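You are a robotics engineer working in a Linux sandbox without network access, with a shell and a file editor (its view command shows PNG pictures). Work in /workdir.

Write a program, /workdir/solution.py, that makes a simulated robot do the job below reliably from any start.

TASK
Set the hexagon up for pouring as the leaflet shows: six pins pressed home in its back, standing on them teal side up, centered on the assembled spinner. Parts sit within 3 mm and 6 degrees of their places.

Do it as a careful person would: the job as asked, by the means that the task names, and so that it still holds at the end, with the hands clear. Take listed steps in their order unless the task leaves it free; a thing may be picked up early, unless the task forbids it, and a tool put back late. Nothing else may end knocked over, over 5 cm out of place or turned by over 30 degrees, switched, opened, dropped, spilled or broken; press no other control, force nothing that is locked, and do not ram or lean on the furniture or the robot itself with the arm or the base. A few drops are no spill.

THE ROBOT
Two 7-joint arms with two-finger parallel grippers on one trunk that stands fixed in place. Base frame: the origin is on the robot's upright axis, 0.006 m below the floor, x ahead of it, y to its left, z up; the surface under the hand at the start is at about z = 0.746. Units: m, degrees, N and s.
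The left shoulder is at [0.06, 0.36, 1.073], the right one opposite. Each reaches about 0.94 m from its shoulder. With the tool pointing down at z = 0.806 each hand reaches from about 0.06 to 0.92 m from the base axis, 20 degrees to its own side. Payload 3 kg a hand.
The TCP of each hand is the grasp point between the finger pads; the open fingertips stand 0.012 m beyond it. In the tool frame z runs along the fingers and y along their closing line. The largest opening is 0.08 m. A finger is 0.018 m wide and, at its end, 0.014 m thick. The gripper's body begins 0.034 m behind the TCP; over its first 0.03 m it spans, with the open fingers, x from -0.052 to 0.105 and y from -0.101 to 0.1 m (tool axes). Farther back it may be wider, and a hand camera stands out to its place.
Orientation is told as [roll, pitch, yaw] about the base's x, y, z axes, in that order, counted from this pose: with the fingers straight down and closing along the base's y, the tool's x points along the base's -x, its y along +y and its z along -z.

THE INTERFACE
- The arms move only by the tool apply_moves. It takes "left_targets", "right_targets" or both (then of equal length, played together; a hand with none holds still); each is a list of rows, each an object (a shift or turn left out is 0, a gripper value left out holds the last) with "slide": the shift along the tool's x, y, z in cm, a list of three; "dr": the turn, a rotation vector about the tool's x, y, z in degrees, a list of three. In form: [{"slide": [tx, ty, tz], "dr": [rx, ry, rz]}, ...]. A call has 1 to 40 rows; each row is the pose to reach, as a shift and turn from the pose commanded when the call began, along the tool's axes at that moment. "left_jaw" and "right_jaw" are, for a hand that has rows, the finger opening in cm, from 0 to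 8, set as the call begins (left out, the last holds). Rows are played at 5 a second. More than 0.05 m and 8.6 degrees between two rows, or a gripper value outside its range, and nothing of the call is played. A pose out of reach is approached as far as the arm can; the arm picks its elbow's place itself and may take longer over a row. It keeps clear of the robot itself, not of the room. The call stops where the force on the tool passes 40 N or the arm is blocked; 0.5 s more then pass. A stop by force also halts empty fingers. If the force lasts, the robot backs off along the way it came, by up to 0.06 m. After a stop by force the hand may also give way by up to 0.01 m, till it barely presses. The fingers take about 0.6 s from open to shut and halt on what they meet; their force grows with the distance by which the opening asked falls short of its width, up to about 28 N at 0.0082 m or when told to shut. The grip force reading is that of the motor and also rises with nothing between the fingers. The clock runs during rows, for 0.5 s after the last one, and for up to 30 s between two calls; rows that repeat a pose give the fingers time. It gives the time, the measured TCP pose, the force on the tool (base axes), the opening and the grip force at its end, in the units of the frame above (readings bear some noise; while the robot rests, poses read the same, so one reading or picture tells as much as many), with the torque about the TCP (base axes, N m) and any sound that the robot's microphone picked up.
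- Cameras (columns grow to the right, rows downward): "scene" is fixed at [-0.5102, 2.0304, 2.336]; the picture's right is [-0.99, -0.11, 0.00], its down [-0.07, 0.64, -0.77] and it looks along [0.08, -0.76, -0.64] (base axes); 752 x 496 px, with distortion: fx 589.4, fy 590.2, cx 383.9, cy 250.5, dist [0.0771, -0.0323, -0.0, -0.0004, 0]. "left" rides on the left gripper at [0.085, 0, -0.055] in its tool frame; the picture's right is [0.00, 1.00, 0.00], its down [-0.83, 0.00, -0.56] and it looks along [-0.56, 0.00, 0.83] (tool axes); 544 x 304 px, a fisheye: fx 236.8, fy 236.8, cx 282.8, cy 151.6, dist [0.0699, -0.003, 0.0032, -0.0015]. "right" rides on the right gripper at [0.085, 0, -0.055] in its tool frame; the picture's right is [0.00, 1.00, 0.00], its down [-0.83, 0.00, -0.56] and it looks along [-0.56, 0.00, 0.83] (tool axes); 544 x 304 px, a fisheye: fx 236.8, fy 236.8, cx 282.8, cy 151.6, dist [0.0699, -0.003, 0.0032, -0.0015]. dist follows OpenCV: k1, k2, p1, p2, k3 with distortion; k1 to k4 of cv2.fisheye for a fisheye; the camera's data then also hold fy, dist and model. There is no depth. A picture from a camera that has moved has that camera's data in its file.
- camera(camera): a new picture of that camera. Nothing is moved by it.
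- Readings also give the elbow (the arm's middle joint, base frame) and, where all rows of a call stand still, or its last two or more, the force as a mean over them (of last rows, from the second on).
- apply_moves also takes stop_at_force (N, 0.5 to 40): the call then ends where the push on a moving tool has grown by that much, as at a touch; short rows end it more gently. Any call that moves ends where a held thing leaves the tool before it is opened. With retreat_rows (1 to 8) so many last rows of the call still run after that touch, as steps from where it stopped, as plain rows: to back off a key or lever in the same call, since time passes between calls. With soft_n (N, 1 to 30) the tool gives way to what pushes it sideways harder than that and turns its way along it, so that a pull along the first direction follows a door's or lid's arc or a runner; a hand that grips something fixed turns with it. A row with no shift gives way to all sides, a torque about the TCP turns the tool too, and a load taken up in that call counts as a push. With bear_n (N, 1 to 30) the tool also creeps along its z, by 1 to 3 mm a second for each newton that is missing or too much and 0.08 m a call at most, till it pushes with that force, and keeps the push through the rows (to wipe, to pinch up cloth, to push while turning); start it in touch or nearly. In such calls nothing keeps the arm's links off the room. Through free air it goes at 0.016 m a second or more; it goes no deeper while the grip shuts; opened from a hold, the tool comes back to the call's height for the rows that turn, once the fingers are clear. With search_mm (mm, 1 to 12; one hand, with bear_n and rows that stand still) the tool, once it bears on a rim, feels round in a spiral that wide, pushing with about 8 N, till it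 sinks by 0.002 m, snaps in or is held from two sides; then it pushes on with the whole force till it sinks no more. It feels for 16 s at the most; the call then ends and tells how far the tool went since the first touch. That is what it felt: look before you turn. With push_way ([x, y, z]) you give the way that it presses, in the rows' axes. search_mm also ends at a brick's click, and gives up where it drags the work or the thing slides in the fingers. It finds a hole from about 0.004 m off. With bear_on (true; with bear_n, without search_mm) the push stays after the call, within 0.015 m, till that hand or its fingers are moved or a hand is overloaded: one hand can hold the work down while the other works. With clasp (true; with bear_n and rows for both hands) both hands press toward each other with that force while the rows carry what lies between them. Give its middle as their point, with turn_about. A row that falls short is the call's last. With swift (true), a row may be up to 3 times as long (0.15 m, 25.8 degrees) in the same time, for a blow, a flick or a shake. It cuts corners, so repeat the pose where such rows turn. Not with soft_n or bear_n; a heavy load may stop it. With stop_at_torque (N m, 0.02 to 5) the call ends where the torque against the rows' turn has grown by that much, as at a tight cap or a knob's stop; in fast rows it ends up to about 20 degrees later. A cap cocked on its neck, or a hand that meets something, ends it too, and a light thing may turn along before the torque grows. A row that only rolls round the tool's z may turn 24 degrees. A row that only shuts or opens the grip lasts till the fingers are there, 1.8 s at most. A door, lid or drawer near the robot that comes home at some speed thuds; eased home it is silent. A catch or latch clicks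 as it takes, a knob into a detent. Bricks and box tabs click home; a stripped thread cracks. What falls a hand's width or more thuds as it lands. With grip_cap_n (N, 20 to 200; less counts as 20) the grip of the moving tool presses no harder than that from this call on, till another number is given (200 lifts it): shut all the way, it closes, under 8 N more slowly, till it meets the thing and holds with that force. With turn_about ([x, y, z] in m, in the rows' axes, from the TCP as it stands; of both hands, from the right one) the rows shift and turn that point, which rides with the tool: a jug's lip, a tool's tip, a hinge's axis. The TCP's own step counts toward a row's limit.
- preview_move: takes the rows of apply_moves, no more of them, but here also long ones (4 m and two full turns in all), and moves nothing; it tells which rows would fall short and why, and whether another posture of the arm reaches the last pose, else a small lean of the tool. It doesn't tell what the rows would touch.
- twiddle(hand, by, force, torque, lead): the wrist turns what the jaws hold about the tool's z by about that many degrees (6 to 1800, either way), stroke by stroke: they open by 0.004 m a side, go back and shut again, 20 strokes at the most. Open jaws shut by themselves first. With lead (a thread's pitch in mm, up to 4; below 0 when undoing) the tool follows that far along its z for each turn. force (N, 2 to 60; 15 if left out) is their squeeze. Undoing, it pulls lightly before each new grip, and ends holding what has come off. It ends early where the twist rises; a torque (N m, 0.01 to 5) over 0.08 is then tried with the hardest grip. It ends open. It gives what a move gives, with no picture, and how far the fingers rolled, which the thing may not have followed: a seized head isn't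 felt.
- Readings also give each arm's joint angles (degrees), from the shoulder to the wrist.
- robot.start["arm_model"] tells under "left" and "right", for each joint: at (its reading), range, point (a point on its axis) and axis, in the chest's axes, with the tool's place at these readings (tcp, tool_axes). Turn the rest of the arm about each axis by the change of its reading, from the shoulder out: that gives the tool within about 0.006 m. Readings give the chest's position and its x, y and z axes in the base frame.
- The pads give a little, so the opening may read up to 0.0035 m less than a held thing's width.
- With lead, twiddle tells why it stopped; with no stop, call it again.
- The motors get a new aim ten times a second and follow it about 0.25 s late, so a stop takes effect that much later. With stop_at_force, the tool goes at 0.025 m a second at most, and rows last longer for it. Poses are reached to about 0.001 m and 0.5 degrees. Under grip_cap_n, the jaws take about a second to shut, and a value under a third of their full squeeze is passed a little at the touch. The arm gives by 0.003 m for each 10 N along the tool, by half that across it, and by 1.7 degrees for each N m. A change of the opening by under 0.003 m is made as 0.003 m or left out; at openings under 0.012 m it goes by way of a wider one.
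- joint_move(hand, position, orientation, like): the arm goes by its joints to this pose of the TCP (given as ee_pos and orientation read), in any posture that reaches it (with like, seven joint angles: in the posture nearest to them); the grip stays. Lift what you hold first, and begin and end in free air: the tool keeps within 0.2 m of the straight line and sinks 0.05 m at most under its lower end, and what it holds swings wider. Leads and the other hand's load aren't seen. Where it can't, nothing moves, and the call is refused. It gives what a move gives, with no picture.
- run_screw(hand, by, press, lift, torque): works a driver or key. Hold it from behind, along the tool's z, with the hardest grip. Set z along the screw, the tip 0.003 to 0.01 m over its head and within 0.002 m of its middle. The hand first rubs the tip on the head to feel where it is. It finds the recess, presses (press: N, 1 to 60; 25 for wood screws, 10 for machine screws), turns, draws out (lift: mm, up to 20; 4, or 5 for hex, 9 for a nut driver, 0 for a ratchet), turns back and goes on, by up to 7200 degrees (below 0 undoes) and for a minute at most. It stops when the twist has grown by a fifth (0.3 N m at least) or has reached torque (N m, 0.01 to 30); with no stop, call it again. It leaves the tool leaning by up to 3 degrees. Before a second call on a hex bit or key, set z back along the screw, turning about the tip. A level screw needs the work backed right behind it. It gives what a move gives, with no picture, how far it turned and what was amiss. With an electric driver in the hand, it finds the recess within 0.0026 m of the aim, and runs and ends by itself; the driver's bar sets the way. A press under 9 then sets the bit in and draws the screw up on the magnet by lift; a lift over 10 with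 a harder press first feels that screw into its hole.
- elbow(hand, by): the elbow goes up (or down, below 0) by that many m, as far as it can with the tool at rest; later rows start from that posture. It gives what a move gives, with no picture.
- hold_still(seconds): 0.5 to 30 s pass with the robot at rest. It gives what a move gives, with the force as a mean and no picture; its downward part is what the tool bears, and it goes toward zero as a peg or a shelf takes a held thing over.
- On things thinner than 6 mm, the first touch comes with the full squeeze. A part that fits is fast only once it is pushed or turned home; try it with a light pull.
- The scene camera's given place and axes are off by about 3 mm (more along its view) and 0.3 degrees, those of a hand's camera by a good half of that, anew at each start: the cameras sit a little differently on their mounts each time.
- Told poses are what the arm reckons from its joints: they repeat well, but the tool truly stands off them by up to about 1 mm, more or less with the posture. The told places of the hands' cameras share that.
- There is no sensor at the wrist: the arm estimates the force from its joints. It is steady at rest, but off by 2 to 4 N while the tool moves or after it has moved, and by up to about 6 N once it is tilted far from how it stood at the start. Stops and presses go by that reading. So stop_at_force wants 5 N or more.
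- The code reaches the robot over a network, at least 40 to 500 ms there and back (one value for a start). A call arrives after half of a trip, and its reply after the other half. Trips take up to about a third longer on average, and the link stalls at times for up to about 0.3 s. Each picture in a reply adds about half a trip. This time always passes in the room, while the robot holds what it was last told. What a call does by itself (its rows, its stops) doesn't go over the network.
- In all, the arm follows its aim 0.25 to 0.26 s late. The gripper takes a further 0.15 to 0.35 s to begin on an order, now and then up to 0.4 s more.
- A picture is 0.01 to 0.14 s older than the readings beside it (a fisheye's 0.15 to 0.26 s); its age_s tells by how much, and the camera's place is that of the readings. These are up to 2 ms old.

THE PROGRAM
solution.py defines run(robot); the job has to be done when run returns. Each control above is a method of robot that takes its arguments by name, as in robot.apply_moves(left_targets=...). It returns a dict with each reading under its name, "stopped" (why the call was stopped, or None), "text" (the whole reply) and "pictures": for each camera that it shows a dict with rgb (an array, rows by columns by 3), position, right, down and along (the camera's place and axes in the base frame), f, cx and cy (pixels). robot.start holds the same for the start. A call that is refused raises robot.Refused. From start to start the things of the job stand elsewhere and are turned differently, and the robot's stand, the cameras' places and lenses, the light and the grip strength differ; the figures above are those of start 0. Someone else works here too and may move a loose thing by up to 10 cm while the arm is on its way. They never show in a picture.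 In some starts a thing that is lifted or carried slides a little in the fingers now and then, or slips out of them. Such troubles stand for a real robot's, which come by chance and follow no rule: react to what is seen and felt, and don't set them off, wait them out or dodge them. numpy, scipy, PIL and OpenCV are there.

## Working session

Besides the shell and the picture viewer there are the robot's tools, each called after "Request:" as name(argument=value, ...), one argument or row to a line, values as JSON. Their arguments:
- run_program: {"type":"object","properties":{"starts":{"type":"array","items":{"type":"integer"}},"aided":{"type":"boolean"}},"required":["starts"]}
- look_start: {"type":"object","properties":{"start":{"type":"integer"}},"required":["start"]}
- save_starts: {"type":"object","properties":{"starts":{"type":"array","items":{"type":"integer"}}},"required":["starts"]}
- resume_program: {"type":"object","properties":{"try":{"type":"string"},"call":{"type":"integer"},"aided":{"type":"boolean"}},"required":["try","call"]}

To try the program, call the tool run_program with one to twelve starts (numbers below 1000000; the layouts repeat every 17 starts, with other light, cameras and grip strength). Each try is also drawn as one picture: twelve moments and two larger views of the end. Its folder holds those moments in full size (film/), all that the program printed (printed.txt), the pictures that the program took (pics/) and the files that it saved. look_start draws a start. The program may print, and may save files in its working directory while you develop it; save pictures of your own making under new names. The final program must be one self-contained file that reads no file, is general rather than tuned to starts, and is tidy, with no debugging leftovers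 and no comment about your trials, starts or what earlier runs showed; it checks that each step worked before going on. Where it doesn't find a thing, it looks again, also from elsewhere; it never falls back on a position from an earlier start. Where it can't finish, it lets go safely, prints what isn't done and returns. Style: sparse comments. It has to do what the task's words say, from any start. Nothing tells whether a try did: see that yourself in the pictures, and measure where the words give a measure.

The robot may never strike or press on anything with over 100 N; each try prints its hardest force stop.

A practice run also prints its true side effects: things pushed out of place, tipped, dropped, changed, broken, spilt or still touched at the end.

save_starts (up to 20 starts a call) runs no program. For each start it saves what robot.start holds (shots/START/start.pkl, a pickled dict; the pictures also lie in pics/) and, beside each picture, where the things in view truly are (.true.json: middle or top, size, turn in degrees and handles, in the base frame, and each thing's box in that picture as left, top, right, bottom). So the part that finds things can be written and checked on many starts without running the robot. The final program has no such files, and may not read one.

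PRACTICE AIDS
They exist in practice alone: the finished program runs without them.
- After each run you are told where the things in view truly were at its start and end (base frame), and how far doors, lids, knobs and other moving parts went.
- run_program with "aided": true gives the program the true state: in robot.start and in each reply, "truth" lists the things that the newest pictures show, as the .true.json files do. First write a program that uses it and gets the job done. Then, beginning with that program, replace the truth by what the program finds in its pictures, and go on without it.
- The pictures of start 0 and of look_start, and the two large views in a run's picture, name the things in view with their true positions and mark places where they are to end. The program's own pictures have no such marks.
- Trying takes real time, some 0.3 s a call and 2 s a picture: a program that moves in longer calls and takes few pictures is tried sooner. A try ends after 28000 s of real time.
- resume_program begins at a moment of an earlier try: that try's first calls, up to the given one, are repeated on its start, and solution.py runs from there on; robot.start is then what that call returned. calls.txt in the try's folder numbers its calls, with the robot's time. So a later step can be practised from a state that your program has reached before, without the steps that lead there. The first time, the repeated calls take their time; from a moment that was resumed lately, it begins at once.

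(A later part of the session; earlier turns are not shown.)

```bash
cd /workdir && cat src/c_kit.py
```

```text
# ---------------------------------------------------------------- finding the parts
# Sizes are in mm for a kit of scale 1.

APOTHEM, BORDER, RECESS, RECESS_DEEP, THICK, HOLES, STILT = 85.0, 77.8, 60.0, 12.0, 16.3, 83.4, 15.6
PLATTER_R, PLATTER_WALL, PLATTER_RIM, PLATTER_FLOOR = 111.0, 4.0, 7.0, 19.0
FOOT_R, FOOT_RIM, SPINDLE_TOP = 66.8, 6.5, 41.0
DISC_R, DISC_TOP, KNOB_R, KNOB = 57.5, 24.7, 13.3, 17.0
BOARD_HALF, BOARD_THICK = vec(426, 164.5, 0), 8.0
RACK_AT, RACK_HALF = vec(256.8, -121.3, 11.6), vec(116.6, 11.7, 0)
PEG_AT, LEAFLET_FROM, CLOTH_FROM = vec(-149, -101, 21), 188.0, -445.0


def ring(r, n, c=ORIGIN):
    a = np.arange(n) * 360 / n
    return c + r * heading(a), c + r * heading(a - 0.1)


def polygon(corners, n, trim=0.06):
    following = np.roll(corners, -1, 0)
    return joined([segment(a + trim * (b - a), b - trim * (b - a), n) for a, b in zip(corners, following)])


def hexagon(apothem):
    return apothem / np.cos(np.pi / 6) * heading(60 * np.arange(6))


def rectangle(half, c=ORIGIN):
    return c + half * np.array([(1, 1, 0), (-1, 1, 0), (-1, -1, 0), (1, -1, 0)])


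class Shape:
    """Edges in a level plane, so high over the board; plain points have no edge near them."""

    def __init__(self, edges, level, yaws=(0,), plain=(), response=any_edge):
        self.edges, self.level, self.yaws, self.response = joined(edges), level, yaws, response
        self.plain = np.concatenate([p for p, _ in plain]) if plain else np.zeros((0, 3))


SHAPES = {
    "platter": Shape([ring(75.5, 60), ring(91, 60)], PLATTER_FLOOR, plain=[ring(r, 16) for r in (30, 45, 60)],
                     response=dark_line),
    "hexagon": Shape([polygon(hexagon(a), 10) for a in (APOTHEM, BORDER, RECESS)], THICK, range(0, 60, 5),
                     [ring(r, 12) for r in (20, 40)]),
    "face": Shape([polygon(hexagon(APOTHEM), 14)], THICK + STILT, range(0, 60, 5), [ring(r, 16) for r in (20, 45, 70)]),
    "rim": Shape([ring(PLATTER_R, 90)[::-1]], PLATTER_FLOOR + PLATTER_RIM, response=brighter_outside),
    "foot": Shape([ring(FOOT_R, 72)], FOOT_RIM, plain=[ring(r, 20) for r in (42, 54)]),
    "disc": Shape([ring(DISC_R, 72)], DISC_TOP, plain=[ring(r, 20) for r in (36, 46)]),
    "board": Shape([polygon(rectangle(BOARD_HALF), 30, 0.02), polygon(rectangle(RACK_HALF, RACK_AT), 12)], 0,
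                   np.arange(-125, -55, 1.0)),
}


class Part:
    """A shape at a place; share tells how much of its visible edges the pictures bore out."""

    def __init__(self, shape, p, R, scale, share=0.0):
        self.shape, self.p, self.R, self.scale, self.share = shape, np.asarray(p, float), R, scale, share

    def at(self, mm):
        return self.p + np.asarray(mm) @ self.R.T * MM * self.scale

    def local(self, P):
        return (np.asarray(P) - self.p) @ self.R / (MM * self.scale)

    def edges(self):
        return self.at(self.shape.edges[0]), self.at(self.shape.edges[1])

    def in_tool(self, pose):
        return Part(self.shape, (self.p - pose[0]) @ pose[1], pose[1].T @ self.R, self.scale, self.share)

    def in_room(self, pose):
        return Part(self.shape, pose[0] + pose[1] @ self.p, pose[1] @ self.R, self.scale, self.share)

    def turned(self, S, about):
        return Part(self.shape, about + S @ (self.p - about), S @ self.R, self.scale)

    def varied(self, x):
        return Part(self.shape, self.p + x[:3], Rotation.from_rotvec(x[3:6], degrees=True).as_matrix() @ self.R,
                    self.scale + x[6])

    def fitted(self, views, reaches=(5, 3, 2, 2), rise=0.5, tilt=0.05, scale=0.002):
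        """The part where the pictures show it; the doubts are in mm, degrees and parts of 1."""
        x, share = fit_edges(views, lambda x, view: self.varied(x).edges(), np.zeros(7),
                             [10 * MM, 10 * MM, rise * MM, tilt, tilt, 4, scale], reaches, self.shape.response)
        part = self.varied(x)
        part.share = share
        return part


def inside_board(board, P):
    """How far points are from the board's edge, in mm."""
    return (BOARD_HALF - np.abs(board.local(P)))[..., :2].min(-1)


def on_table(board, P):
    """Whether points lie on the table before the leaflet."""
    u, v, _ = np.moveaxis(board.local(P), -1, 0)
    return (np.abs(u) < 560) & (v > -290) & (v < 215)


class Plan:
    """Pictures laid out on a level plane, as the strengths of edges in eight directions."""
    CELL, LOW, HIGH = 2 * MM, vec(0.2, -0.72), vec(1.0, 0.8)

    def __init__(self, views, z):
        grid = np.stack(np.meshgrid(*map(np.arange, self.LOW, self.HIGH, [self.CELL] * 2), z, indexing="ij"), -1)[:, :, 0]
        self.grid, total, weight = grid, 0, 1e-6
        for view in views:
            uv = view.project(grid)
            image = np.log(sample(view.rgb, uv) + 20)
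            gx, gy = cv2.Sobel(image, -1, 0, 1), cv2.Sobel(image, -1, 1, 0)
            xx, xy, yy = [cv2.transform(a * b, np.ones((1, 3))) for a, b in ((gx, gx), (gx, gy), (gy, gy))]
            g = np.sqrt(np.abs([c * c * xx + 2 * c * s * xy + s * s * yy for c, s, _ in heading(np.arange(8) * 22.5).tolist()]))
            w = view.sees(uv, 4) * (0.3 / np.linalg.norm(grid - view.p, axis=2).astype(np.float32)) ** 6
            total, weight = total + w * np.tanh(np.maximum(g - 1.5 * np.roll(g, 4, 0), 0) / 0.6), weight + w
        self.seen = (weight > 2e-3).astype(np.float32)
        self.edges = [cv2.dilate(e * self.seen, np.ones((3, 3), np.uint8)) for e in total / weight]

    def mean(self, maps, points, ways):
        cells = np.round(points[:, :2] / self.CELL).astype(int)
        pad, (h, w) = np.abs(cells).max(), self.seen.shape
        maps, seen = [np.pad(m, pad) for m in maps], np.pad(self.seen, pad)
        total = sum(maps[way][i:i + h, j:j + w] for (i, j), way in zip(cells + pad, ways))
        return total / np.maximum(sum(seen[i:i + h, j:j + w] for i, j in cells + pad), 0.7 * len(cells))

    def search(self, shape, scale, taken=(), board=None):
        """The best place for a shape outside the taken circles, with its score as the share."""
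        bias = np.zeros_like(self.seen)
        if len(shape.plain):
            bias -= self.mean([np.max(self.edges, 0)], shape.plain * MM * scale, [0] * len(shape.plain))
        for c, r in taken:
            bias[np.linalg.norm((self.grid - c)[..., :2], axis=2) < r] = -9
        if board:
            bias[~on_table(board, self.grid)] = -9
        found = []
        for yaw in shape.yaws:
            P, Q = (points[::2] for points in Part(shape, ORIGIN, turn(UP, yaw), scale).edges())
            ways = np.round(np.arctan2(*(Q - P)[:, 1::-1].T) * 8 / np.pi + 4).astype(int) % 8
            score = self.mean(self.edges, P, ways) + bias
            best = np.unravel_index(score.argmax(), score.shape)
            found.append(Part(shape, self.grid[best].copy(), turn(UP, yaw), scale, float(score[best])))
        return max(found, key=lambda part: part.share)


def pad_edges(opening):
    """The black pads' outline as the hand's camera sees it, in the tool's frame."""
    x, y, back, tip = 9.6, 9.2, -4.6, 9.3
    edges = [((x, y, back + 2), (x, y, tip - 2)), ((x, 7, tip), (x, 2, tip)), ((-x, 2, back), (-x, 7, back)),
             ((3 - x, y, back), (x - 2, y, back)), ((-x, 0.7, back + 5), (-x, 0.7, back + 1))]
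    edges = np.array(edges) * MM + vec(0, opening / 2, 0)
    return joined([segment(b, a, 6) for a, b in edges] + [segment(a, b, 6) for a, b in edges * vec(1, -1, 1)])


def seat_camera(views, mount):
    """Shifts the camera's mount until the open pads are drawn where the pictures show them."""
    def model(shift, view):
        view.remount(np.r_[shift, mount[3:]])
        return tuple(view.tool[0] + P @ view.tool[1].T for P in pad_edges(view.opening))

    def contrast(shift):
        uv, ahead = (views[0].project(P) for P in model(shift, views[0]))
        n = unit(ahead - uv)[:, ::-1] * vec(2, -2)
        outside, inside = np.log(sample(views[0].grey, np.stack([uv + n, uv - n])) + 15)
        return np.minimum(outside - inside, 0.7).sum()

    blinds = [v.blind for v in views]
    for v in views:
        v.blind = np.zeros_like(v.blind)
    guess = max(np.mgrid[-6:7, -6:7, -9:10:3].reshape(3, -1).T * MM, key=contrast)
    shift, share = fit_edges(views, model, guess, [10 * MM] * 3, (3, 2, 2), brighter_outside)
    for v, blind in zip(views, blinds):
        v.blind = blind
    return shift if share > 0.5 else mount[:3]


def calibrate(views, part):
    """Finds how a camera sits on its hand, along with the place and size of the part that it shows."""
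    def seen_with(x, view):
        view.remount(np.r_[mount[:3], x[7:]])
        return part.varied(x).edges()

    mount, x = np.zeros(6), np.zeros(10)
    sigma = [10 * MM] * 3 + [0.2, 0.2, 3, 0.05] + [0.003] * 3
    for reaches in ((9, 7, 5, 3), (3, 2), (2, 2)):
        mount[:3] = seat_camera(views, mount)
        x, share = fit_edges(views, seen_with, x, sigma, reaches, part.shape.response)
        mount[3:] = x[7:]
    part = part.varied(x)
    part.share = share
    return mount, part
```

```bash
cd /workdir && cat src/d_pins.py
```

```text
# ---------------------------------------------------------------- finding pins

HEAD, NEEDLE, PIN_R = 16.0, 8.0, 7.0
PIN_PROFILE = [(0.2, 5.8), (1.2, 6.1), (3.2, 6.1), (4.4, 4.0), (11.7, 4.0), (14.9, 6.4), (15.8, 6.4)]


def distance_table(profile):
    """Signed distance to the head's surface, over the length from its top (-20 to 36) and the radius."""
    grid = np.stack(np.meshgrid(np.arange(-20, 36, 0.1), np.arange(0, 30, 0.1)), -1)
    points = np.array([(0, 0)] + profile + [(profile[-1][0], 0)], float)
    gap = np.inf
        t = np.clip((grid - a) @ (b - a) / norm(b - a) ** 2, 0, 1)
        gap = np.minimum(gap, np.linalg.norm(grid - a - t[..., None] * (b - a), axis=-1))
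    inside = grid[..., 1] < np.interp(grid[..., 0], *np.array(profile).T, left=0, right=0)
    return np.where(inside, -gap, gap).astype(np.float32)


PIN_TABLE = distance_table(PIN_PROFILE)


class Pin:
    """c is the middle of the head and n points along the needle; miss is None until it is measured."""

    def __init__(self, c, n, scale, miss=0.0):
        self.c, self.n, self.scale, self.miss = np.asarray(c, float), unit(n), scale, miss

    def at(self, mm):
        """The point on the axis so far from the head's top."""
        return self.c + self.n * (mm - HEAD / 2) * MM * self.scale

    def extremes(self):
        """Points round both flanges, and the needle's tip."""
        rim = heading(np.arange(0, 360, 30)) @ axes(self.n, vec(0.6, 0.8, 0.1)).T * PIN_R * MM * self.scale
        return np.vstack([self.at(0) + rim, self.at(HEAD) + rim, self.at(HEAD + NEEDLE)])

    def outline(self):
        """Upright cylinders that hold the pin: middle, radius in mm and top."""
        if self.miss is None:
            return [(self.c, 20, self.c[2] + 0.012)]
        top = self.extremes()[:, 2].max()
        return [(self.at(4), 8, top), (self.at(12), 8, top), (self.at(21), 3, top)]

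    def silhouette(self, origin, rays, soft, bloat=0.0):
        w = (origin + rays * (rays @ (self.c - origin))[:, None] - self.c) / (MM * self.scale)
        t = np.arange(-10.5, 10.6, 0.7)
        a = (w @ self.n)[:, None] + (rays @ self.n)[:, None] * t
        r = np.sqrt(np.maximum((w * w).sum(1)[:, None] + t * t - a * a, 0))
        gap = sample(PIN_TABLE, np.stack([a + HEAD / 2 + 20, r], -1) * 10).min(1)
        return 0.5 - 0.5 * np.tanh((gap - bloat) / soft)


def red_above_ground(view, size):
    """How much redder a picture is than the ground around things of up to size pixels."""
    disc = cv2.getStructuringElement(cv2.MORPH_ELLIPSE, (int(size) | 1,) * 2)
    return view.red - cv2.morphologyEx(cv2.blur(view.red, (3, 3)), cv2.MORPH_OPEN, disc)


def red_spots(view, z):
    """Rays to the pin-sized red spots of a picture, for pins at about the height z."""
    lift = red_above_ground(view, np.clip(22 * MM * view.f[0] / (view.p[2] - z), 11, 51))
    count, labels, stats, middles = cv2.connectedComponentsWithStats(((lift > 0.22) & ~view.blind).astype(np.uint8))
    spots = []
    for i in range(1, count):
        place = view.on_plane(middles[i], z)
        area = stats[i, 4] * (norm(place - view.p) / view.f[0] / MM) ** 2
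        if 50 < area < 900 and stats[i, 4] > 8 and view.sees(middles[i], 4) and norm(place - view.p) < 0.7 \
                and lift[labels == i].max() > 0.33 and np.median(view.rgb[labels == i, 0]) > 25:
            spots.append(place)
    return spots


class Patch:
    """The part of a picture around a pin: its rays, and how far each surely or possibly meets a pin, from 0 to 1."""

    def __init__(self, view, c, radius=15 * MM):
        pixel = norm(c - view.p) / view.f[0]
        reach = int(radius / pixel)
        uv = np.mgrid[-reach:reach + 1, -reach:reach + 1].reshape(2, -1).T
        uv = uv[(np.linalg.norm(uv, axis=1) <= reach) & (uv.sum(1) % 2 == 0)] + np.round(view.project(c)).astype(int)
        self.uv = uv = uv[view.sees(uv, 0)]
        self.origin, self.rays, self.soft, self.shows_pin = view.p, view.rays(uv), 1.1 * pixel / MM, False
        if len(uv) > 50:
            red, rosy = view.red[uv[:, 1], uv[:, 0]], view.rosy[uv[:, 1], uv[:, 0]]
            low, high = np.percentile(red, (35, 97))
            self.shows_pin = high - low > (0.15 if np.ptp(np.percentile(rosy, (35, 97))) > 0.2 else 0.33)
        if self.shows_pin:
            reddish = red > (low + high) / 2
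            ground, pin = np.percentile(red[~reddish], 70), np.percentile(red[reddish], 35)
            self.sure = np.clip((red - ground) / (pin - ground), 0, 1)
            # A shiny face is pale but rosier than wood; so are some stains.
            rosy = (rosy - max(np.median(rosy[red <= ground]), -0.05) - 0.1) / 0.1
            self.possible = np.clip(rosy, self.sure, 1)

    def middle(self, c, spread):
        """The ray to the middle of the red around c."""
        off = np.linalg.norm(np.cross(self.rays, c - self.origin), axis=1)
        return unit((self.sure + self.possible) ** 2 * np.exp(-0.5 * (off / spread) ** 2) @ self.rays)

    def errors(self, pin, bloat=0.0):
        drawn = pin.silhouette(self.origin, self.rays, self.soft, bloat)
        return drawn - np.clip(drawn, 0.8 * self.sure + 0.2 * self.possible, self.possible)

    def close_errors(self, pin):
        """The errors on and just around the pin, and its area."""
        drawn, around = (pin.silhouette(self.origin, self.rays, self.soft, bloat) for bloat in (0, 3))
        return vec(self.errors(pin) ** 2 @ around, drawn.sum())


def refine_pin(patches, pin, sigma, rounds=8):
    """Fits a pin to its red silhouettes; sigma holds the doubts in its place (x, y, z) and in its direction."""
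    side = unit(np.cross(pin.n, UP + vec(1e-3, 2e-3, 0)))
    sigma = np.r_[sigma, 0.2]

    def varied(y):
        x = y * sigma
        return Pin(pin.c + x[:3], pin.n + x[3] * side + x[4] * np.cross(side, pin.n), pin.scale), x[5]

    def errors(y):
        return np.concatenate([p.errors(*varied(y)) for p in patches])

    y = np.zeros(6)
    steps = vec(0.1 * MM, 0.1 * MM, 0.1 * MM, 0.015, 0.015, 0.1) / sigma
    for _ in range(rounds):
        r = errors(y)
        J = np.column_stack([(errors(y + d) - r) / d.sum() for d in np.diag(steps)])
        w = 6 / (1 + (r / 0.5) ** 2)
        dy = np.linalg.solve(J.T @ (J * w[:, None]) + np.eye(6), J.T @ (w * r) + y)
        y -= dy
        if np.abs(dy / steps).max() < 0.3:
            break
    best = varied(y)[0]
    wrong, area = sum(p.close_errors(best) for p in patches)
    best.miss = float(wrong + 1) / (area + 1)
    return best


def needle_shows(views, pin):
    """How clearly a thin line stands out from the ground where the needle would be."""
    total = 0.0
    for view in views:
        along = np.array([pin.at(a) for a in np.arange(HEAD + 2, HEAD + NEEDLE - 1.5, 0.5)])
        across = np.arange(-3, 3.1, 0.5)[:, None, None] * unit(np.cross(pin.n, pin.c - view.p)) * MM
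        profile = np.log(sample(view.rgb, view.project(along + across)).mean(1) + 10)
        a, middle, b = profile[:-8], profile[4:-4], profile[8:]
        total += (np.linalg.norm(middle - (a + b) / 2, axis=1) - np.linalg.norm(a - b, axis=1) / 2).max()
    return total / len(views)


def crossing(origins, rays, near, weight=0.02):
    """The point nearest to some lines, drawn a little toward near."""
    across = [np.eye(3) - np.outer(d, d) for d in rays]
    return np.linalg.solve(sum(across) + weight ** 2 * np.eye(3),
                           sum(A @ o for A, o in zip(across, origins)) + weight ** 2 * near)


def find_pin(views, near, scale):
    """The pin near a point, however it lies, from pictures taken from different places."""
    c = near
    for radius, spread in ((20, 10), (17, 6), (15, 5), (15, 5), (15, 5), (15, 5)):
        patches = [Patch(v, c, radius * MM) for v in views]
        if not all(p.shows_pin for p in patches):
            return None
        c = crossing([p.origin for p in patches], [p.middle(c, spread * MM) for p in patches], c)
    ways = [UP] + [heading(a) for a in range(0, 180, 20)] + [heading(a) + 0.8 * UP for a in range(0, 360, 40)]
    guesses = [Pin(c + shift, n, scale) for n in ways for shift in [ORIGIN, *np.vstack([np.eye(3), -np.eye(3)]) * 4 * MM]]
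    guesses.sort(key=lambda pin: sum((p.errors(pin).clip(-0.5) ** 2).sum() for p in patches))
    free, level, upright = ([3 * MM] * 3 + doubts for doubts in ([0.5, 0.5], [0.5, 1e-3], [1e-3, 1e-3]))
    best = min((refine_pin(patches, pin, free, 5) for pin in guesses[:4]), key=lambda pin: pin.miss)
    # Most pins lie or stand, so a slanting one has to fit clearly better.
    fits = [(refine_pin(patches, Pin(best.c, sign * n, scale), sigma), sigma is free)
            for n, sigma in ((best.n, free), (at_height(best.n, 0), level), (UP, upright)) for sign in (1, -1)]
    return min(fits, key=lambda fit: fit[0].miss + fit[1] * (0.005 + 0.6 * fit[0].miss) - 0.1 * needle_shows(views, fit[0]))[0]
```

```bash
cd /workdir && cat src/e_bench.py
```

```text
# ---------------------------------------------------------------- the bench

PARK = {h: (vec(0.4, 0.56 * SIDE[h], 1.05), down(0)) for h in HANDS}
TIERS = {"platter": [(PLATTER_R, 0)],
         "foot": [(FOOT_R + 1, 6), (48, 12), (20, 17), (7, SPINDLE_TOP - FOOT_RIM)],
         "disc": [(DISC_R + 1, 0), (KNOB_R + 1, KNOB)]}
BAR_WAYS = heading(30 + 60 * np.arange(6))
HOLE_PLACES = HOLES * heading(60 * np.arange(6))


def hand_points(opening):
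    """Points on the hand, in the tool's frame, each with the room in mm that it wants beside it."""
    half = opening / MM / 2
    fingers = [(x, side * (half + y * thick), z, 0) for side in (-1, 1) for z, thick in ((12, 14), (-3, 15), (-18, 21))
               for x in (-9, -3, 3, 9) for y in (0, 0.5, 1)]
    body = [(x, y, z, 10) for x in (-18, 18) for y in np.linspace(-95, 95, 10) for z in (-34, -90)]
    rest = [(x, y, z, 15) for x, z in ((-48, -44), (-48, -82), (55, -45), (92, -47), (95, -75)) for y in (-20, 20)]
    wrist = [(55 * x, 55 * y, z, 15) for x, y, _ in heading(np.arange(0, 360, 60)) for z in (-130, -220)]
    points = np.array(fingers + body + rest + wrist)
    return points[:, :3] * MM, points[:, 3]


class Bench:
    """What is known of the work, and safe ways to move and look over it."""

    def __init__(self, robot):
        self.rig = Rig(robot)
        self.parts, self.pins, self.filled, self.failed_grips = {}, [], [False] * 6, []
        self.top, self.scale = 0.748, 1.0
        self.held, self.widths = {h: None for h in HANDS}, {h: 0.0 for h in HANDS}
        self.surveys = self.searches = self.setbacks = 0

    # -- room to move

    def solids(self, P, skip=()):
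        """For each thing, in mm: how far the points are beside it, and how far over its top."""
        board = self.parts["board"].local(P)
        u, v, h = np.moveaxis(board, -1, 0)
        yield -1e3 + 0 * h, h + BOARD_THICK
        yield (np.abs(board) - BOARD_HALF)[..., :2].max(-1), h
        yield (np.abs(board - RACK_AT) - RACK_HALF)[..., :2].max(-1), h - RACK_AT[2]
        yield np.hypot(u - PEG_AT[0], v - PEG_AT[1]) - 8, h - PEG_AT[2]
        yield np.maximum(LEAFLET_FROM + 0.3 * h - v, np.abs(u) - 300), h - 280
        yield np.maximum(u - CLOTH_FROM + 0.5 * h, -40 - v), h - 125
        for name in set(self.parts) - {"board", *skip}:
            q = self.parts[name].local(P)
            if name == "hexagon":
                out = (q @ BAR_WAYS.T).max(-1)
                yield np.maximum(out - APOTHEM, RECESS - out), q[..., 2]
                yield out - APOTHEM, q[..., 2] + RECESS_DEEP
                for hole in HOLE_PLACES[self.filled]:
                    yield np.linalg.norm((q - hole)[..., :2], axis=-1) - PIN_R, q[..., 2] - HEAD
            if name == "face":
                yield (q @ BAR_WAYS.T).max(-1) - APOTHEM, q[..., 2]
            radius = np.hypot(q[..., 0], q[..., 1])
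            if name == "platter":
                yield np.maximum(radius - PLATTER_R, PLATTER_R - PLATTER_WALL - radius), q[..., 2] - PLATTER_RIM
            for r, top in TIERS.get(name, ()):
                yield radius - r, q[..., 2] - top
        for pin in () if "pins" in skip else self.pins:
            if pin not in skip:
                for c, r, top in pin.outline():
                    yield np.linalg.norm((P - c)[..., :2], axis=-1) / MM - r, (P[..., 2] - top) / MM

    def clearance(self, P, room=0, skip=()):
        """The least gap in mm between a set of points and the things; a gap in height counts threefold."""
        return np.min([np.maximum(beside - room, 3 * over).min(-1) for beside, over in self.solids(P, skip)], 0)

    def hand_clearance(self, poses, opening, skip=()):
        points, room = hand_points(opening)
        return self.clearance(np.array([p + points @ R.T for p, R in poses]), room, skip)

    def ground(self, p):
        """The height of what a thing at p would lie on."""
        gaps = [over for beside, over in self.solids(p, ["pins"]) if beside < 0 < over]
        return p[2] - min(gaps, default=0) * MM * self.scale

    def open_spot(self):
        """A place on the board that is far from all things and that both hands reach well."""
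        places = self.parts["board"].at(np.mgrid[-300:301:15, -120:121:15, 1:2].reshape(3, -1).T)
        room = np.min([np.where(over < 0, beside, 60) for beside, over in self.solids(places)], 0)
        stretch = np.max([np.linalg.norm((places - SHOULDER[h])[:, :2], axis=1) for h in HANDS], 0) / MM
        v = self.parts["board"].local(places)[:, 1]
        score = np.minimum(room, BOARD_HALF[1] - 15 - np.abs(v)).clip(None, 55) + 0.06 * v.clip(None, 20)
        score -= 0.02 * stretch + (stretch - 720).clip(0)
        return at_height(places[score.argmax()], self.top)

    # -- moving

    def follow(self, hand, path, jaw=None):
        stopped = self.rig.play({hand: path}, {hand: jaw})
        if stopped:
            raise Trouble(f"the {hand} hand was stopped: {stopped}")

    def go(self, hand, poses, jaw=None, step=0.04, rest=1, about=ORIGIN, within=2.5 * MM):
        """Moves through poses; if the last is not met within so much, once more from where the hand reads."""
        for _ in range(2):
            path = self.rig.route(hand, poses, step, about)
            self.follow(hand, path + path[-1:] * rest, jaw)
            p, R = self.rig.pose(hand)
            if max(norm(p - path[-1][0]), angle_between(R, path[-1][1]) * MM) < within:
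                return
            self.rig.aim[hand], poses, step, within = (p, R), poses[-1:], 0.005, np.inf

    def step_by(self, hand, d, **options):
        p, R = self.rig.aim[hand]
        self.go(hand, [(p + d, R)], **options)

    def go_exactly(self, hand, p, R, **options):
        self.go(hand, [(p, R)], within=0.4 * MM, **options)

    def fly(self, hand, p, R, jaw=None, under=0.015, rest=1):
        """Goes to a pose by the lowest clear way; the load may reach so far under the hand."""
        p0, R0 = self.rig.aim[hand]
        for height in (0, 0.07, 0.11, 0.16, 0.22):
            z = self.top + height
            rise, over = (at_height(p0, max(p0[2], z)), R0), (at_height(p, max(p[2], z)), R)
            way = [(q - UP * under, Q) for q, Q in self.rig.line(hand, *over, 0.025, rise)]
            if self.hand_clearance(way, max(self.rig.opening(hand), jaw or 0)).min() > 20:
                break
        self.go(hand, [rise] * bool(z > p0[2]) + [over] + [(p, R)] * bool(z > p[2]), jaw, rest=rest)

    def park(self, hand):
        """Takes a hand up and out of the way. An arm at the end of a joint may get free by leaning the tool."""
        rig, home = self.rig, PARK[hand][0]
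        for lean in (0, 30, -60):
            p, R = rig.aim[hand]
            R = turn(np.cross(p - SHOULDER[hand], UP), lean) @ R
            up = eased(hand, at_height(p, max(p[2], self.top + 0.19)), R), R
            stopped = norm(p - home) > 0.02 and rig.play({hand: rig.route(hand, [up, PARK[hand]])})
            if (stopped or rig.wound_up(hand)) and rig.pose(hand)[0][2] > self.top + 0.18:
                rig.unwind(hand, home)
            if norm(rig.pose(hand)[0] - home) < 0.03:
                return
        raise Trouble(f"the {hand} hand can't get out of the way")

    def work_with(self, hand):
        self.park(other(hand))

    def lower(self, hand, p, force=8):
        """Goes gently to p or until the hand touches something; returns how far short it ended."""
        self.rig.move(hand, p, step=0.005, stop_at_force=force)
        return norm(self.rig.pose(hand)[0] - p)

    def ease(self, hand):
        """Takes the push off a hand without moving it."""
        self.rig.move(hand, *self.rig.pose(hand), step=0.005)

    def best_pose(self, hand, poses, opening, skip=(), costs=0.0, enough=4.5):
        """Of poses to work in, the one in reach with the most room less its cost: (pose, score)."""
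        room = self.hand_clearance(poses, opening, skip)
        failures = vec(*(sum(norm(p - q) < 0.004 and angle_between(R, Q) < 10 for q, Q in self.failed_grips) for p, R in poses))
        fit = (room > 1.2) & (failures < 2) & [in_reach(hand, p, R) and in_reach(hand, p + 0.05 * UP, R) for p, R in poses]
        strain = np.array([100 * apart(p, eased(hand, p + 0.05 * UP, R)) for p, R in poses])
        score = np.where(fit, np.minimum(room, enough) - costs - strain - 3 * failures, -np.inf)
        return (poses[score.argmax()] if any(fit) else None), score.max()

    def pick(self, hand, pose, opening, widths, depth=0.016, name=None, squeeze=0.0):
        """Comes down on a thing and shuts the jaws, which have to end between two widths."""
        p, R = pose
        before = p - depth * R[:, 2]
        self.work_with(hand)
        self.failed_grips.append(pose)
        self.fly(hand, before + 0.02 * UP, R, opening, under=0.005, rest=2 * bool(name))
        if name:
            seen = self.parts[name].fitted([self.rig.look(hand)], (6, 4, 3, 2))
            log("last look", name, np.round((seen.p - self.parts[name].p) / MM, 1), round(seen.share, 2))
            if seen.share < 0.42 or apart(seen.p, self.parts[name].p) > 2.5 * MM:
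                raise Trouble(f"the {name} has moved")
        self.go_exactly(hand, before, R, step=0.012)
        if self.lower(hand, p) > 3 * MM:
            raise Trouble("something is in the way of the fingers")
        if not widths[0] <= self.shut(hand, lambda: self.put_down(hand, pose), squeeze) <= widths[1]:
            raise Trouble("the fingers did not get a proper hold")
        self.failed_grips.pop()

    def shut(self, hand, put_back, squeeze=0.0):
        """Grips; put_back is the way to be rid of the load should something go wrong."""
        self.held[hand], self.widths[hand] = put_back, self.rig.grip(hand, squeeze)
        log("gripped", hand, self.widths[hand])
        return self.widths[hand]

    def holds(self, hand):
        wide = self.rig.opening(hand) > 0.7 * self.widths[hand] - 0.6 * MM
        return self.held[hand] is not None and wide and self.rig.squeeze(hand) > 6

    def release(self, hand, opening):
        self.ease(hand)
        self.rig.grip(hand, opening, rows=4)
        self.held[hand] = None

    def put_down(self, hand, pose, under=0.03):
        p, R = pose
        if apart(self.rig.aim[hand][0], p) > 0.004 or angle_between(self.rig.aim[hand][1], R) > 4:
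            self.fly(hand, p + UP * 0.02, R, under=under, rest=0)
        self.lower(hand, p, force=6)
        self.release(hand, min(0.08, max(0.012, self.rig.opening(hand) + 0.018)))
        self.step_by(hand, UP * 0.04, step=0.02, rest=0)

    def let_go(self, hand, right_here):
        self.ease(hand)
        (p, R), put_back = self.rig.aim[hand], self.held[hand]
        if self.holds(hand):
            self.put_down(hand, (at_height(p, self.top), R)) if right_here else put_back()
        self.held[hand] = None
        p, R = self.rig.aim[hand]
        if put_back and not all(self.filled):
            self.expect_pin(p)
        if p[2] < self.top + 0.12 or apart(p, self.rig.aim[other(hand)][0]) < 0.25:
            self.rig.move(hand, p - 0.04 * R[:, 2], step=0.02, rest=0)
        self.park(hand)

    def clear_hands(self):
        """Puts back what the hands hold, and takes them out of the way."""
        busy = sorted(HANDS, key=self.holds)
        for attempt in range(4):
            for hand in list(busy):
                with suppress(Trouble, self.rig.robot.Refused):
                    self.let_go(hand, right_here=attempt > 1)
                    busy.remove(hand)

    # -- looking

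    def look_from(self, hand, p, R, jaw=0.08):
        """Takes a picture from a pose, or from one nearer to the shoulder if that is out of reach or too tight."""
        self.work_with(hand)
        jaw = None if self.held[hand] else jaw
        for _ in range(30):
            p = eased(hand, p, R)
            if abs(wrist_turn(hand, p, R)) > 150:
                R = turn(UP, -10 * np.sign(wrist_turn(hand, p, R))) @ R
            elif self.hand_clearance([(p, R)], 0.08)[0] < 20:
                p = p + 0.012 * unit(at_height(SHOULDER[hand] - p, 0)) + 0.005 * UP
            else:
                break
        self.fly(hand, p, R, jaw, under=0, rest=2)
        return self.rig.look(hand)

    def look_at(self, hand, c, distance=0.22, turns=(35, -35), slant=14):
        """Pictures of a place with the hand turned in these ways, or more so where the arm is too short."""
        views = []
        for a in turns:
            yaws = bearing(c - SHOULDER[hand]) + SIDE[hand] * np.copysign(np.maximum(abs(a), (0, 60, 85)), a)
            poses = [eye(c, distance, yaw, slant) for yaw in yaws]
            views.append(self.look_from(hand, *min(poses, key=lambda pose: max(span(hand, *pose), 0.69))))
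        return views

    def overview(self):
        """Pictures of the whole table from both hands, from a little elsewhere each time."""
        shift = vec(0.04, 0.05, 0) * (0, 1, -1)[self.surveys % 3]
        self.surveys += 1
        views = []
        for x, slant in ((0.42, 0), (0.66, 8)):
            poses = {h: eye(vec(x, 0.3 * SIDE[h], self.top) + shift, 0.42, 0, slant) for h in HANDS}
            paths = {h: self.rig.line(h, *poses[h]) + [poses[h]] * 2 for h in HANDS}
            if self.rig.play(paths, {h: None if self.held[h] else 0.08 for h in HANDS}):
                raise Trouble("the hands were stopped on their way to look")
            views += [self.rig.look(h) for h in HANDS]
        return views

    def search(self, name, views, taken=(), **doubts):
        shape = SHAPES[name]
        guess = Plan(views, self.top + shape.level * MM * self.scale).search(shape, self.scale, taken)
        part = guess.fitted(views, **doubts)
        return part if guess.share > 0.4 and part.share > 0.4 else None

    def find_parts(self, views, rise):
        taken = []
        for name, r in (("board", 0), ("platter", 0.11), ("hexagon", 0.1), ("disc", 0.07), ("foot", 0.07)):
            part = self.search(name, views, taken=taken, rise=rise)
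            if part is None:
                raise Trouble(f"the {name} is not to be seen")
            self.parts[name] = part
            taken.append((part.p, r))

    def survey(self):
        """Finds the kit, its size and the board's height, and how the cameras sit."""
        for hand in HANDS:
            self.step_by(hand, UP * max(0.0, 0.98 - self.rig.aim[hand][0][2]), rest=0)
        views = self.overview()
        plans = [Plan(views, z) for z in (0.752, 0.761, 0.77, 0.779)]
        guesses = [plan.search(SHAPES["platter"], k) for plan in plans for k in (0.93, 0.97, 1.01, 1.05)]
        platter = max(guesses, key=lambda part: part.share).fitted(views, (5, 4, 3, 2, 2), rise=10, scale=0.05)
        self.top, self.scale = platter.at([0, 0, -PLATTER_FLOOR])[2], platter.scale
        self.find_parts(views, rise=2)
        found = []
        for hand, name in (("left", "platter"), ("right", "hexagon")):
            for _ in range(3):
                c = self.parts[name].p
                close = self.look_at(hand, c, 0.22, (80, 0, -80, -160), 24)
                part = self.search(name, close, rise=3) or self.parts[name]
                self.rig.mount[hand], part = calibrate(close, part)
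                if part.share > 0.6 and apart(part.p, c) < 0.05:
                    break
                self.parts[name] = part
            else:
                raise Trouble(f"the {name} can't be measured")
            found.append((part.at([0, 0, -part.shape.level])[2], part.scale))
        self.top, self.scale = np.mean(found, 0)
        for view in views:
            view.remount(self.rig.mount[view.hand])
        self.find_parts(views, rise=0.01)
        self.note_spots(views + close)

    def teal_middle(self, views):
        """The middle of a large teal patch on the table, or None."""
        grid = self.parts["board"].at(np.mgrid[-560:561:8, -290:260:8, 50:51].reshape(3, -1).T)
        patches = []
        for view in views:
            uv, solid = view.project(grid), cv2.erode(view.teal.astype(np.uint8), np.ones((19, 19), np.uint8))
            patches.append(grid[view.sees(uv) & (sample(solid, uv[None])[0] > 0)])
        points = max(patches, key=len)
        log("teal", [len(p) for p in patches])
        return middle_of_most(points) if len(points) > 60 else None

    def guesses(self, name, views):
        known = self.parts[name]
        if name == "face":
            c = self.teal_middle(views)
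            return [] if c is None else [Part(known.shape, c, turn(UP, a), self.scale) for a in (0, 15, 30, 45)]
        taken = [(part.p, 0.04) for key, part in self.parts.items()
                 if {key, name} == {"foot", "disc"} and apart(part.p, known.p) > 0.03]
        heights = [*(self.top + known.shape.level * MM * self.scale + vec(-0.012, 0, 0.015, 0.03, 0.05)), known.p[2]]
        found = [Plan(views, z).search(known.shape, self.scale, taken, self.parts["board"]) for z in heights]
        spun = [Part(known.shape, known.p, turn(UP, a), self.scale) for a in known.shape.yaws[::3]]
        return [max(found, key=lambda part: part.share)] + spun

    def hunt(self, name, views):
        """Looks for a part that has gone from its place and may lie higher, lower or aslant."""
        guesses = self.guesses(name, views)
        if not guesses:
            return None
        best = guesses[0].fitted(views)
        leans = [np.eye(3)] + [turn(heading(a), lean) for lean in (12, 28) for a in range(0, 360, 45)]
        for S, guess in product(leans, guesses):
            if best.share > 0.85:
                break
            fit = guess.turned(S, guess.p).fitted(views, (14, 12, 9, 6, 4, 3, 2), rise=12, tilt=8)
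            best = fit if fit.share > best.share + 0.08 else best
        log("hunt", name, round(guesses[0].share, 2), round(best.share, 2), best.p, round(tilt_of(best.R[:, 2]), 1))
        return best if best.share > 0.4 else None

    def refind(self, name, hand, slant=14, **doubts):
        """Measures a part from close by; looks farther if it is not where it was."""
        known = first = self.parts[name]
        for attempt in range(4):
            views = self.look_at(hand, known.p, turns=(35, -35) if attempt < 2 else (70, 0, -70), slant=slant)
            part = known.fitted(views, **doubts)
            log("refind", name, np.round((part.p - known.p) / MM, 1), round(tilt_of(part.R[:, 2]), 1), round(part.share, 2))
            found = None if part.share > 0.85 else self.hunt(name, views)
            if found and found.share > part.share:
                part = found.fitted(views, **doubts)
            if part.share > 0.65 and apart(part.p, known.p) < 0.03:
                self.parts[name] = part
                return part, views
            if attempt or part.share < 0.65:
                self.park(hand)
                found = self.hunt(name, self.overview()) or found
            self.parts[name] = known = found or first
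            if tilt_of(known.R[:, 2]) > 2 or abs(known.p[2] - first.p[2]) > 2 * MM:
                doubts = dict(rise=5, tilt=4)
        self.parts[name] = first
        raise Trouble(f"the {name} can't be found")

    def expect_pin(self, p):
        self.pins.insert(0, Pin(at_height(p, self.top + PIN_R * MM), UP, self.scale, miss=None))

    def note_spots(self, views, reach=np.inf, near=ORIGIN):
        """Lists red spots that no known pin accounts for as pins to be looked at."""
        board, panel = self.parts["board"], self.parts["hexagon"]
        for view in sorted(views, key=lambda v: v.p[2]):
            known = [pin.c for pin in self.pins] + list(panel.at(HOLE_PLACES[self.filled] + UP * HEAD / 2))
            for c in red_spots(view, self.top + 0.009):
                ray = unit(c - view.p)
                new = all(norm(np.cross(k - view.p, ray)) > 0.016 for k in known)
                if new and on_table(board, c) and apart(c, near) < reach:
                    self.pins.append(Pin(c, UP, self.scale, miss=None))
```

```bash
cd /workdir && sed -n 1,260p src/f_pins.py
```

```text
# ---------------------------------------------------------------- getting the pins

TIPS = 12 * MM
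GRIP_DEPTH = 14.5


def yaws_of(hand, p, step=30):
    """Turns about the upright, from the middle of the wrist's range outward."""
    offsets = np.array(sorted(range(-150, 151, step), key=abs))
    return bearing(p - SHOULDER[hand]) - 45 * SIDE[hand] + offsets, np.abs(offsets)


def pin_views(bench, hand, c):
    """Two close pictures of a pin, from where nothing hides it."""
    def eyes(yaw):
        p, R = eye(c, 0.13, yaw, 12)
        return [(p + d * R[:, 1], R) for d in (0.04, -0.04)]

    def openness(yaw):
        sight = [c + t * (p + R @ CAMERA_AT - c) for p, R in eyes(yaw) for t in np.arange(0.06, 0.5, 0.04)]
        strain = max(apart(p, eased(hand, p, R)) for p, R in eyes(yaw))
        return min(bench.clearance(np.array(sight), 0, ["pins"]), 8) - 300 * strain

    yaws = bearing(c - SHOULDER[hand]) + SIDE[hand] * vec(0, -45, 45, -90, 90, -135) + (0, 25, -25)[bench.searches % 3]
    return [bench.look_from(hand, *pose, jaw=0.05) for pose in eyes(max(yaws, key=openness))]


def over_rack(bench, c, margin=5):
    off = np.abs(bench.parts["board"].local(c) - RACK_AT)
    return off[0] < RACK_HALF[0] and off[1] < margin


def hole_under(bench, c):
    gaps = np.linalg.norm((bench.parts["hexagon"].local(c) - HOLE_PLACES)[:, :2], axis=1)
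    return gaps.argmin() if gaps.min() < 5 else None


def as_it_rests(bench, pin):
    """Rounds a measured pin to the way that pins stand or lie, where it is close to that."""
    mm, ground = MM * pin.scale, bench.ground(pin.c)
    c, n = pin.c + 0.8 * MM * UP, pin.n
    if tilt_of(n) < 30 and (over_rack(bench, c) or hole_under(bench, c) is not None):
        n = -n * np.sign(n[2])
    if tilt_of(n) < 12 and abs(c[2] - ground - 8 * mm) < 3 * mm:
        c, n = at_height(c, ground + 8 * mm), UP * np.sign(n[2])
    elif tilt_of(n) > 81 and abs(c[2] - ground - 6.8 * mm) < 4.5 * mm:
        c, n = at_height(c, ground + 6.8 * mm), at_height(n, 0)
    return Pin(c, n, pin.scale, pin.miss)


def examine(bench, hand, near):
    """Measures the pins round a place; returns the one at that place, if there is one."""
    views = pin_views(bench, hand, near)
    bench.pins = [pin for pin in bench.pins if apart(pin.c, near) > 0.055]
    bench.note_spots(views, 0.15, near)
    spots = sorted((pin for pin in bench.pins if apart(pin.c, near) <= 0.055), key=lambda pin: apart(pin.c, near))
    bench.pins = [pin for pin in bench.pins if pin not in spots]
    for spot in spots or [Pin(near, UP, bench.scale)]:
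        pin = find_pin(views, spot.c, bench.scale)
        if pin is None or pin.miss > 0.3 or abs(pin.c[2] - bench.top - 0.025) > 0.04:
            if apart(spot.c, near) > 0.02:
                bench.pins.append(spot)
            continue
        pin, hole = as_it_rests(bench, pin), hole_under(bench, pin.c)
        if hole is not None and pin.n[2] < -0.9:
            bench.filled[hole] = True
        elif all(norm(pin.c - known.c) > 0.008 for known in bench.pins):
            bench.pins.append(pin)
    close = [pin for pin in bench.pins if pin.miss is not None and apart(pin.c, near) < 0.035]
    return min(close, key=lambda pin: apart(pin.c, near), default=None)


def in_tool(pin, pose, squared=True):
    """The pin in a tool's frame; jaws that shut on it square it between them."""
    p, R = pose
    flat = vec(1, not squared, 1)
    return Pin((pin.c - p) @ R * flat, pin.n @ R * flat, pin.scale)


def in_room(pin, pose):
    p, R = pose
    return Pin(p + R @ pin.c, R @ pin.n, pin.scale)


def needle_grip(bench, pin):
    """Where the left hand can pinch the needle of a pin that lies or stands on its head."""
    if pin.n[2] > 0.9:
        yaws, costs = yaws_of("left", pin.c)
        poses = [(pin.at(HEAD + 1) + TIPS * UP, down(yaw)) for yaw in yaws]
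        return bench.best_pose("left", poses, 0.012, [pin], 0.003 * costs)[0]
    if abs(pin.n[2]) > 0.2:
        return None
    R = axes(-UP, pin.n)
    p = at_height(pin.at(HEAD) + 10.5 * MM * R[:, 0], pin.at(HEAD + 4)[2] - 6.8 * MM * pin.scale + TIPS + 1.6 * MM)
    return bench.best_pose("left", [(p, R)], 0.012, [pin])[0]


def body_grip(bench, hand, pin):
    """The best way to take a pin by its head: (pose, opening), or None.

    The needle would stick in a pad, so a grip on the head's two ends stays beside it.
    """
    z = max(bench.ground(pin.c) + 1.6 * MM, pin.c[2] - 5.2 * MM) + TIPS
    grips = []
    for spin in range(0, 360, 15):
        R = down(bearing(pin.n) + spin)
        along = abs(pin.n @ R[:, 1])
        if along > 0.55 and spin % 180 != 90:
            continue
        shifts = vec(11.8, -11.8) if along > 0.55 else vec(0, 3, -3, 6, -6)
        opening = np.ptp(pin.extremes()[:-1] @ R[:, 1]) + 5 * MM
        costs = 3 * along * abs(pin.n @ R[:, 0]) + 0.18 * np.abs(shifts) + 0.002 * abs(wrist_turn(hand, pin.c, R))
        poses = [(at_height(pin.c + d * MM * R[:, 0], z), R) for d in shifts]
        pose, score = bench.best_pose(hand, poses, opening, [pin], costs)
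        grips += [(score, pose, opening)] * (pose is not None)
    return max(grips, key=lambda grip: grip[0])[1:] if grips else None


def lay_out(bench, hand, pin, grip):
    """Carries a pin to an open place and lays it so that the left hand can get at its needle."""
    (p, R), opening = grip
    bench.pick(hand, (p, R), opening, (0.005, 0.022))
    bench.pins.remove(pin)
    spot = bench.open_spot()
    rise = max(bench.top + 0.8 * MM - pin.extremes()[:, 2].min(), bench.top + 1.6 * MM + TIPS - p[2])
    spins = [turn(UP, a) for a in range(0, 360, 15)]
    poses = [(at_height(spot, pin.c[2] + rise) + S @ (p - pin.c), S @ R) for S in spins]
    costs = [0.02 * max(60.0, abs(wrist_turn("left", spot, down(bearing(-S @ pin.n))))) + 0.003 * angle_between(S, spins[0])
             for S in spins]
    pose = bench.best_pose(hand, poses, opening, costs=np.array(costs))[0]
    if pose is None:
        raise Trouble("there is no room to lay a pin")
    bench.step_by(hand, 0.03 * UP, step=0.015, rest=0)
    bench.put_down(hand, pose, under=0.01)
    bench.expect_pin(spot)


def square_up(bench, hand, pin):
    """Pushes a pin that the fingers can't get round from its open side, until it lies along what blocks it."""
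    c = at_height(pin.c, bench.ground(pin.c) + TIPS + 2 * MM)
    ways = heading(np.arange(0, 360, 10))
    poses = [(c + 15.6 * MM * way + 4 * MM * UP, axes(-UP, side * way)) for way in ways for side in (1, -1)]
    pose = bench.best_pose(hand, poses, 0, [pin], 0.005 * wrist_turns(hand, poses), enough=20)[0]
    if pose:
        p = at_height(pose[0], c[2])
        start = p + 0.013 * unit(p - c)
        bench.fly(hand, start + 0.025 * UP, pose[1], jaw=0, under=0)
        if bench.lower(hand, start) < 3 * MM:
            bench.lower(hand, p)
        bench.go(hand, [(start + 0.025 * UP, pose[1])], step=0.01, rest=0)


def lay_aside(bench):
    """Lets a pin that the right hand holds by its head topple on an open place."""
    spot = bench.open_spot()
    bench.put_down("right", (spot + UP * 0.024, down(yaws_of("right", spot)[0][0])))


def hand_over(bench, held):
    """The right hand takes the head of the pin that the left one holds by its needle."""
    rig = bench.rig
    lean = (90 + np.degrees(np.arctan2(-held.n[2], held.n[0]))) / 2
    giving, R = rpy(0, -lean, -90), rpy(0, -lean, 90)
    spot = bench.open_spot()
    for height in np.arange(0.06, 0.2, 0.01):
        c = spot + height * UP
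        poses = [(c - giving @ held.c, giving)] + [(c + R @ vec(0, y, -0.04), R) for y in (0.035, -0.035)]
        if bench.hand_clearance(poses + [(c, R)], 0.06).min() > 45:
            break
    bench.fly("left", at_height(spot, rig.aim["left"][0][2]), down(-90), under=0.005, rest=0)
    bench.fly("left", *poses[0], under=0.005, rest=2)
    pin = in_room(held, rig.pose("left"))
    bench.fly("right", c - 0.13 * R[:, 2], R, 0.06, rest=0)
    views = []
    for pose in poses[1:]:
        bench.go("right", [pose], rest=2)
        views.append(rig.look("right"))
    for _ in range(2):
        patches = [Patch(view, pin.c) for view in views]
        if not all(patch.shows_pin for patch in patches):
            raise Trouble("the pin is not in the left hand")
        pin = refine_pin(patches, pin, [3 * MM] * 3 + [0.1] * 2)
    log("handover", np.round((pin.c - c) @ R / MM, 1), np.round(pin.n @ R, 2), round(pin.miss, 2))
    if pin.miss > 0.4 or norm(pin.c - c) > 0.01 or pin.n @ R[:, 2] < 0.9:
        raise Trouble("the pin sits badly in the left hand")
    if pin.n @ R[:, 2] < np.cos(np.radians(7)):
        R = axes(pin.n, R[:, 0])
    p = pin.c + R[:, 2] * ((GRIP_DEPTH - HEAD / 2) * MM * pin.scale - TIPS)
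    bench.go_exactly("right", p - 0.022 * R[:, 2], R, jaw=0.024, rest=2)
    bench.step_by("right", 0.022 * R[:, 2], step=0.006)
    if not 0.008 < bench.shut("right", lambda: lay_aside(bench)) < 0.016:
        bench.release("right", 0.024)
        raise Trouble("the right hand missed the pin's head")
    bench.release("left", 0.012)
    bench.step_by("left", 0.01 * R[:, 2] - 0.06 * giving[:, 2], step=0.025, rest=0)
    bench.park("left")
    return in_tool(Pin(pin.c, R[:, 2], pin.scale), (p, R))


def hands_for(bench, c):
    hands = HANDS[::-1] if over_rack(bench, c, 10) else HANDS
    return [hand for hand in hands if span(hand, c, DOWNWARD) < 0.68] or [nearer_hand(c)]


def secure_pins(bench):
    """Takes pins away from the board's edge, where the least jolt would roll them off."""
    board = bench.parts["board"]
    for c in sorted((pin.c for pin in bench.pins), key=lambda c: abs(inside_board(board, c) - 5)):
        hand = hands_for(bench, c)[0]
        pin = examine(bench, hand, c) if abs(inside_board(board, c) - 5) < 11 else None
        if pin: log("brink", inside_board(board, c), inside_board(board, pin.c))
        on_edge = pin and pin.c[2] > bench.top + 4 * MM and min(inside_board(board, pin.at(a)) for a in (2, 15)) < 6
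        grip = on_edge and body_grip(bench, hand, pin)
        if grip:
            lay_out(bench, hand, pin, grip)


def fetch_pin(bench):
    """Works on the next loose pin; returns how it sits in the right hand once it is there, needle outward."""
    near = bench.pins[0].c
    hands = hands_for(bench, near)
    for hand in hands:
        pin = examine(bench, hand, near)
        log("examined", hand, near, None if pin is None else (pin.c, pin.n, round(pin.miss, 2)))
        if pin is None:
            return None
        near = pin.c
        if pin.n[2] < -0.9:
            yaws, costs = yaws_of("right", near)
            poses = [(pin.at(GRIP_DEPTH) - TIPS * pin.n, axes(pin.n, -heading(yaw))) for yaw in yaws]
            pose = bench.best_pose("right", [(p + MM * UP, R) for p, R in poses], 0.022, [pin], 0.003 * costs)[0]
            if hand == "right" and pose:
                bench.pick(hand, pose, 0.022, (0.008, 0.016), depth=0.02)
                bench.pins.remove(pin)
                bench.step_by(hand, -0.03 * pin.n, step=0.01, rest=0)
                bench.held[hand] = lambda: lay_aside(bench)
                return in_tool(pin, pose)
            continue
        pose = needle_grip(bench, pin)
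        if pose and hand == "left":
            bench.pick(hand, pose, 0.012, (-0.004, 0.003))
            bench.pins.remove(pin)
            bench.step_by(hand, 0.03 * UP, step=0.015, rest=0)
            return hand_over(bench, in_tool(pin, pose))
        grip = None if pose and hand != hands[-1] else body_grip(bench, hand, pin)
        if grip:
            return lay_out(bench, hand, pin, grip)
    bench.pins.remove(pin)
    bench.pins.append(pin)
    if pin.n[2] > -0.9:
        square_up(bench, hand, pin)
    return None


def look_for_pins(bench):
    """Looks over the board and the table round it from close above."""
    bench.searches += 1
    if bench.searches > 9:
```

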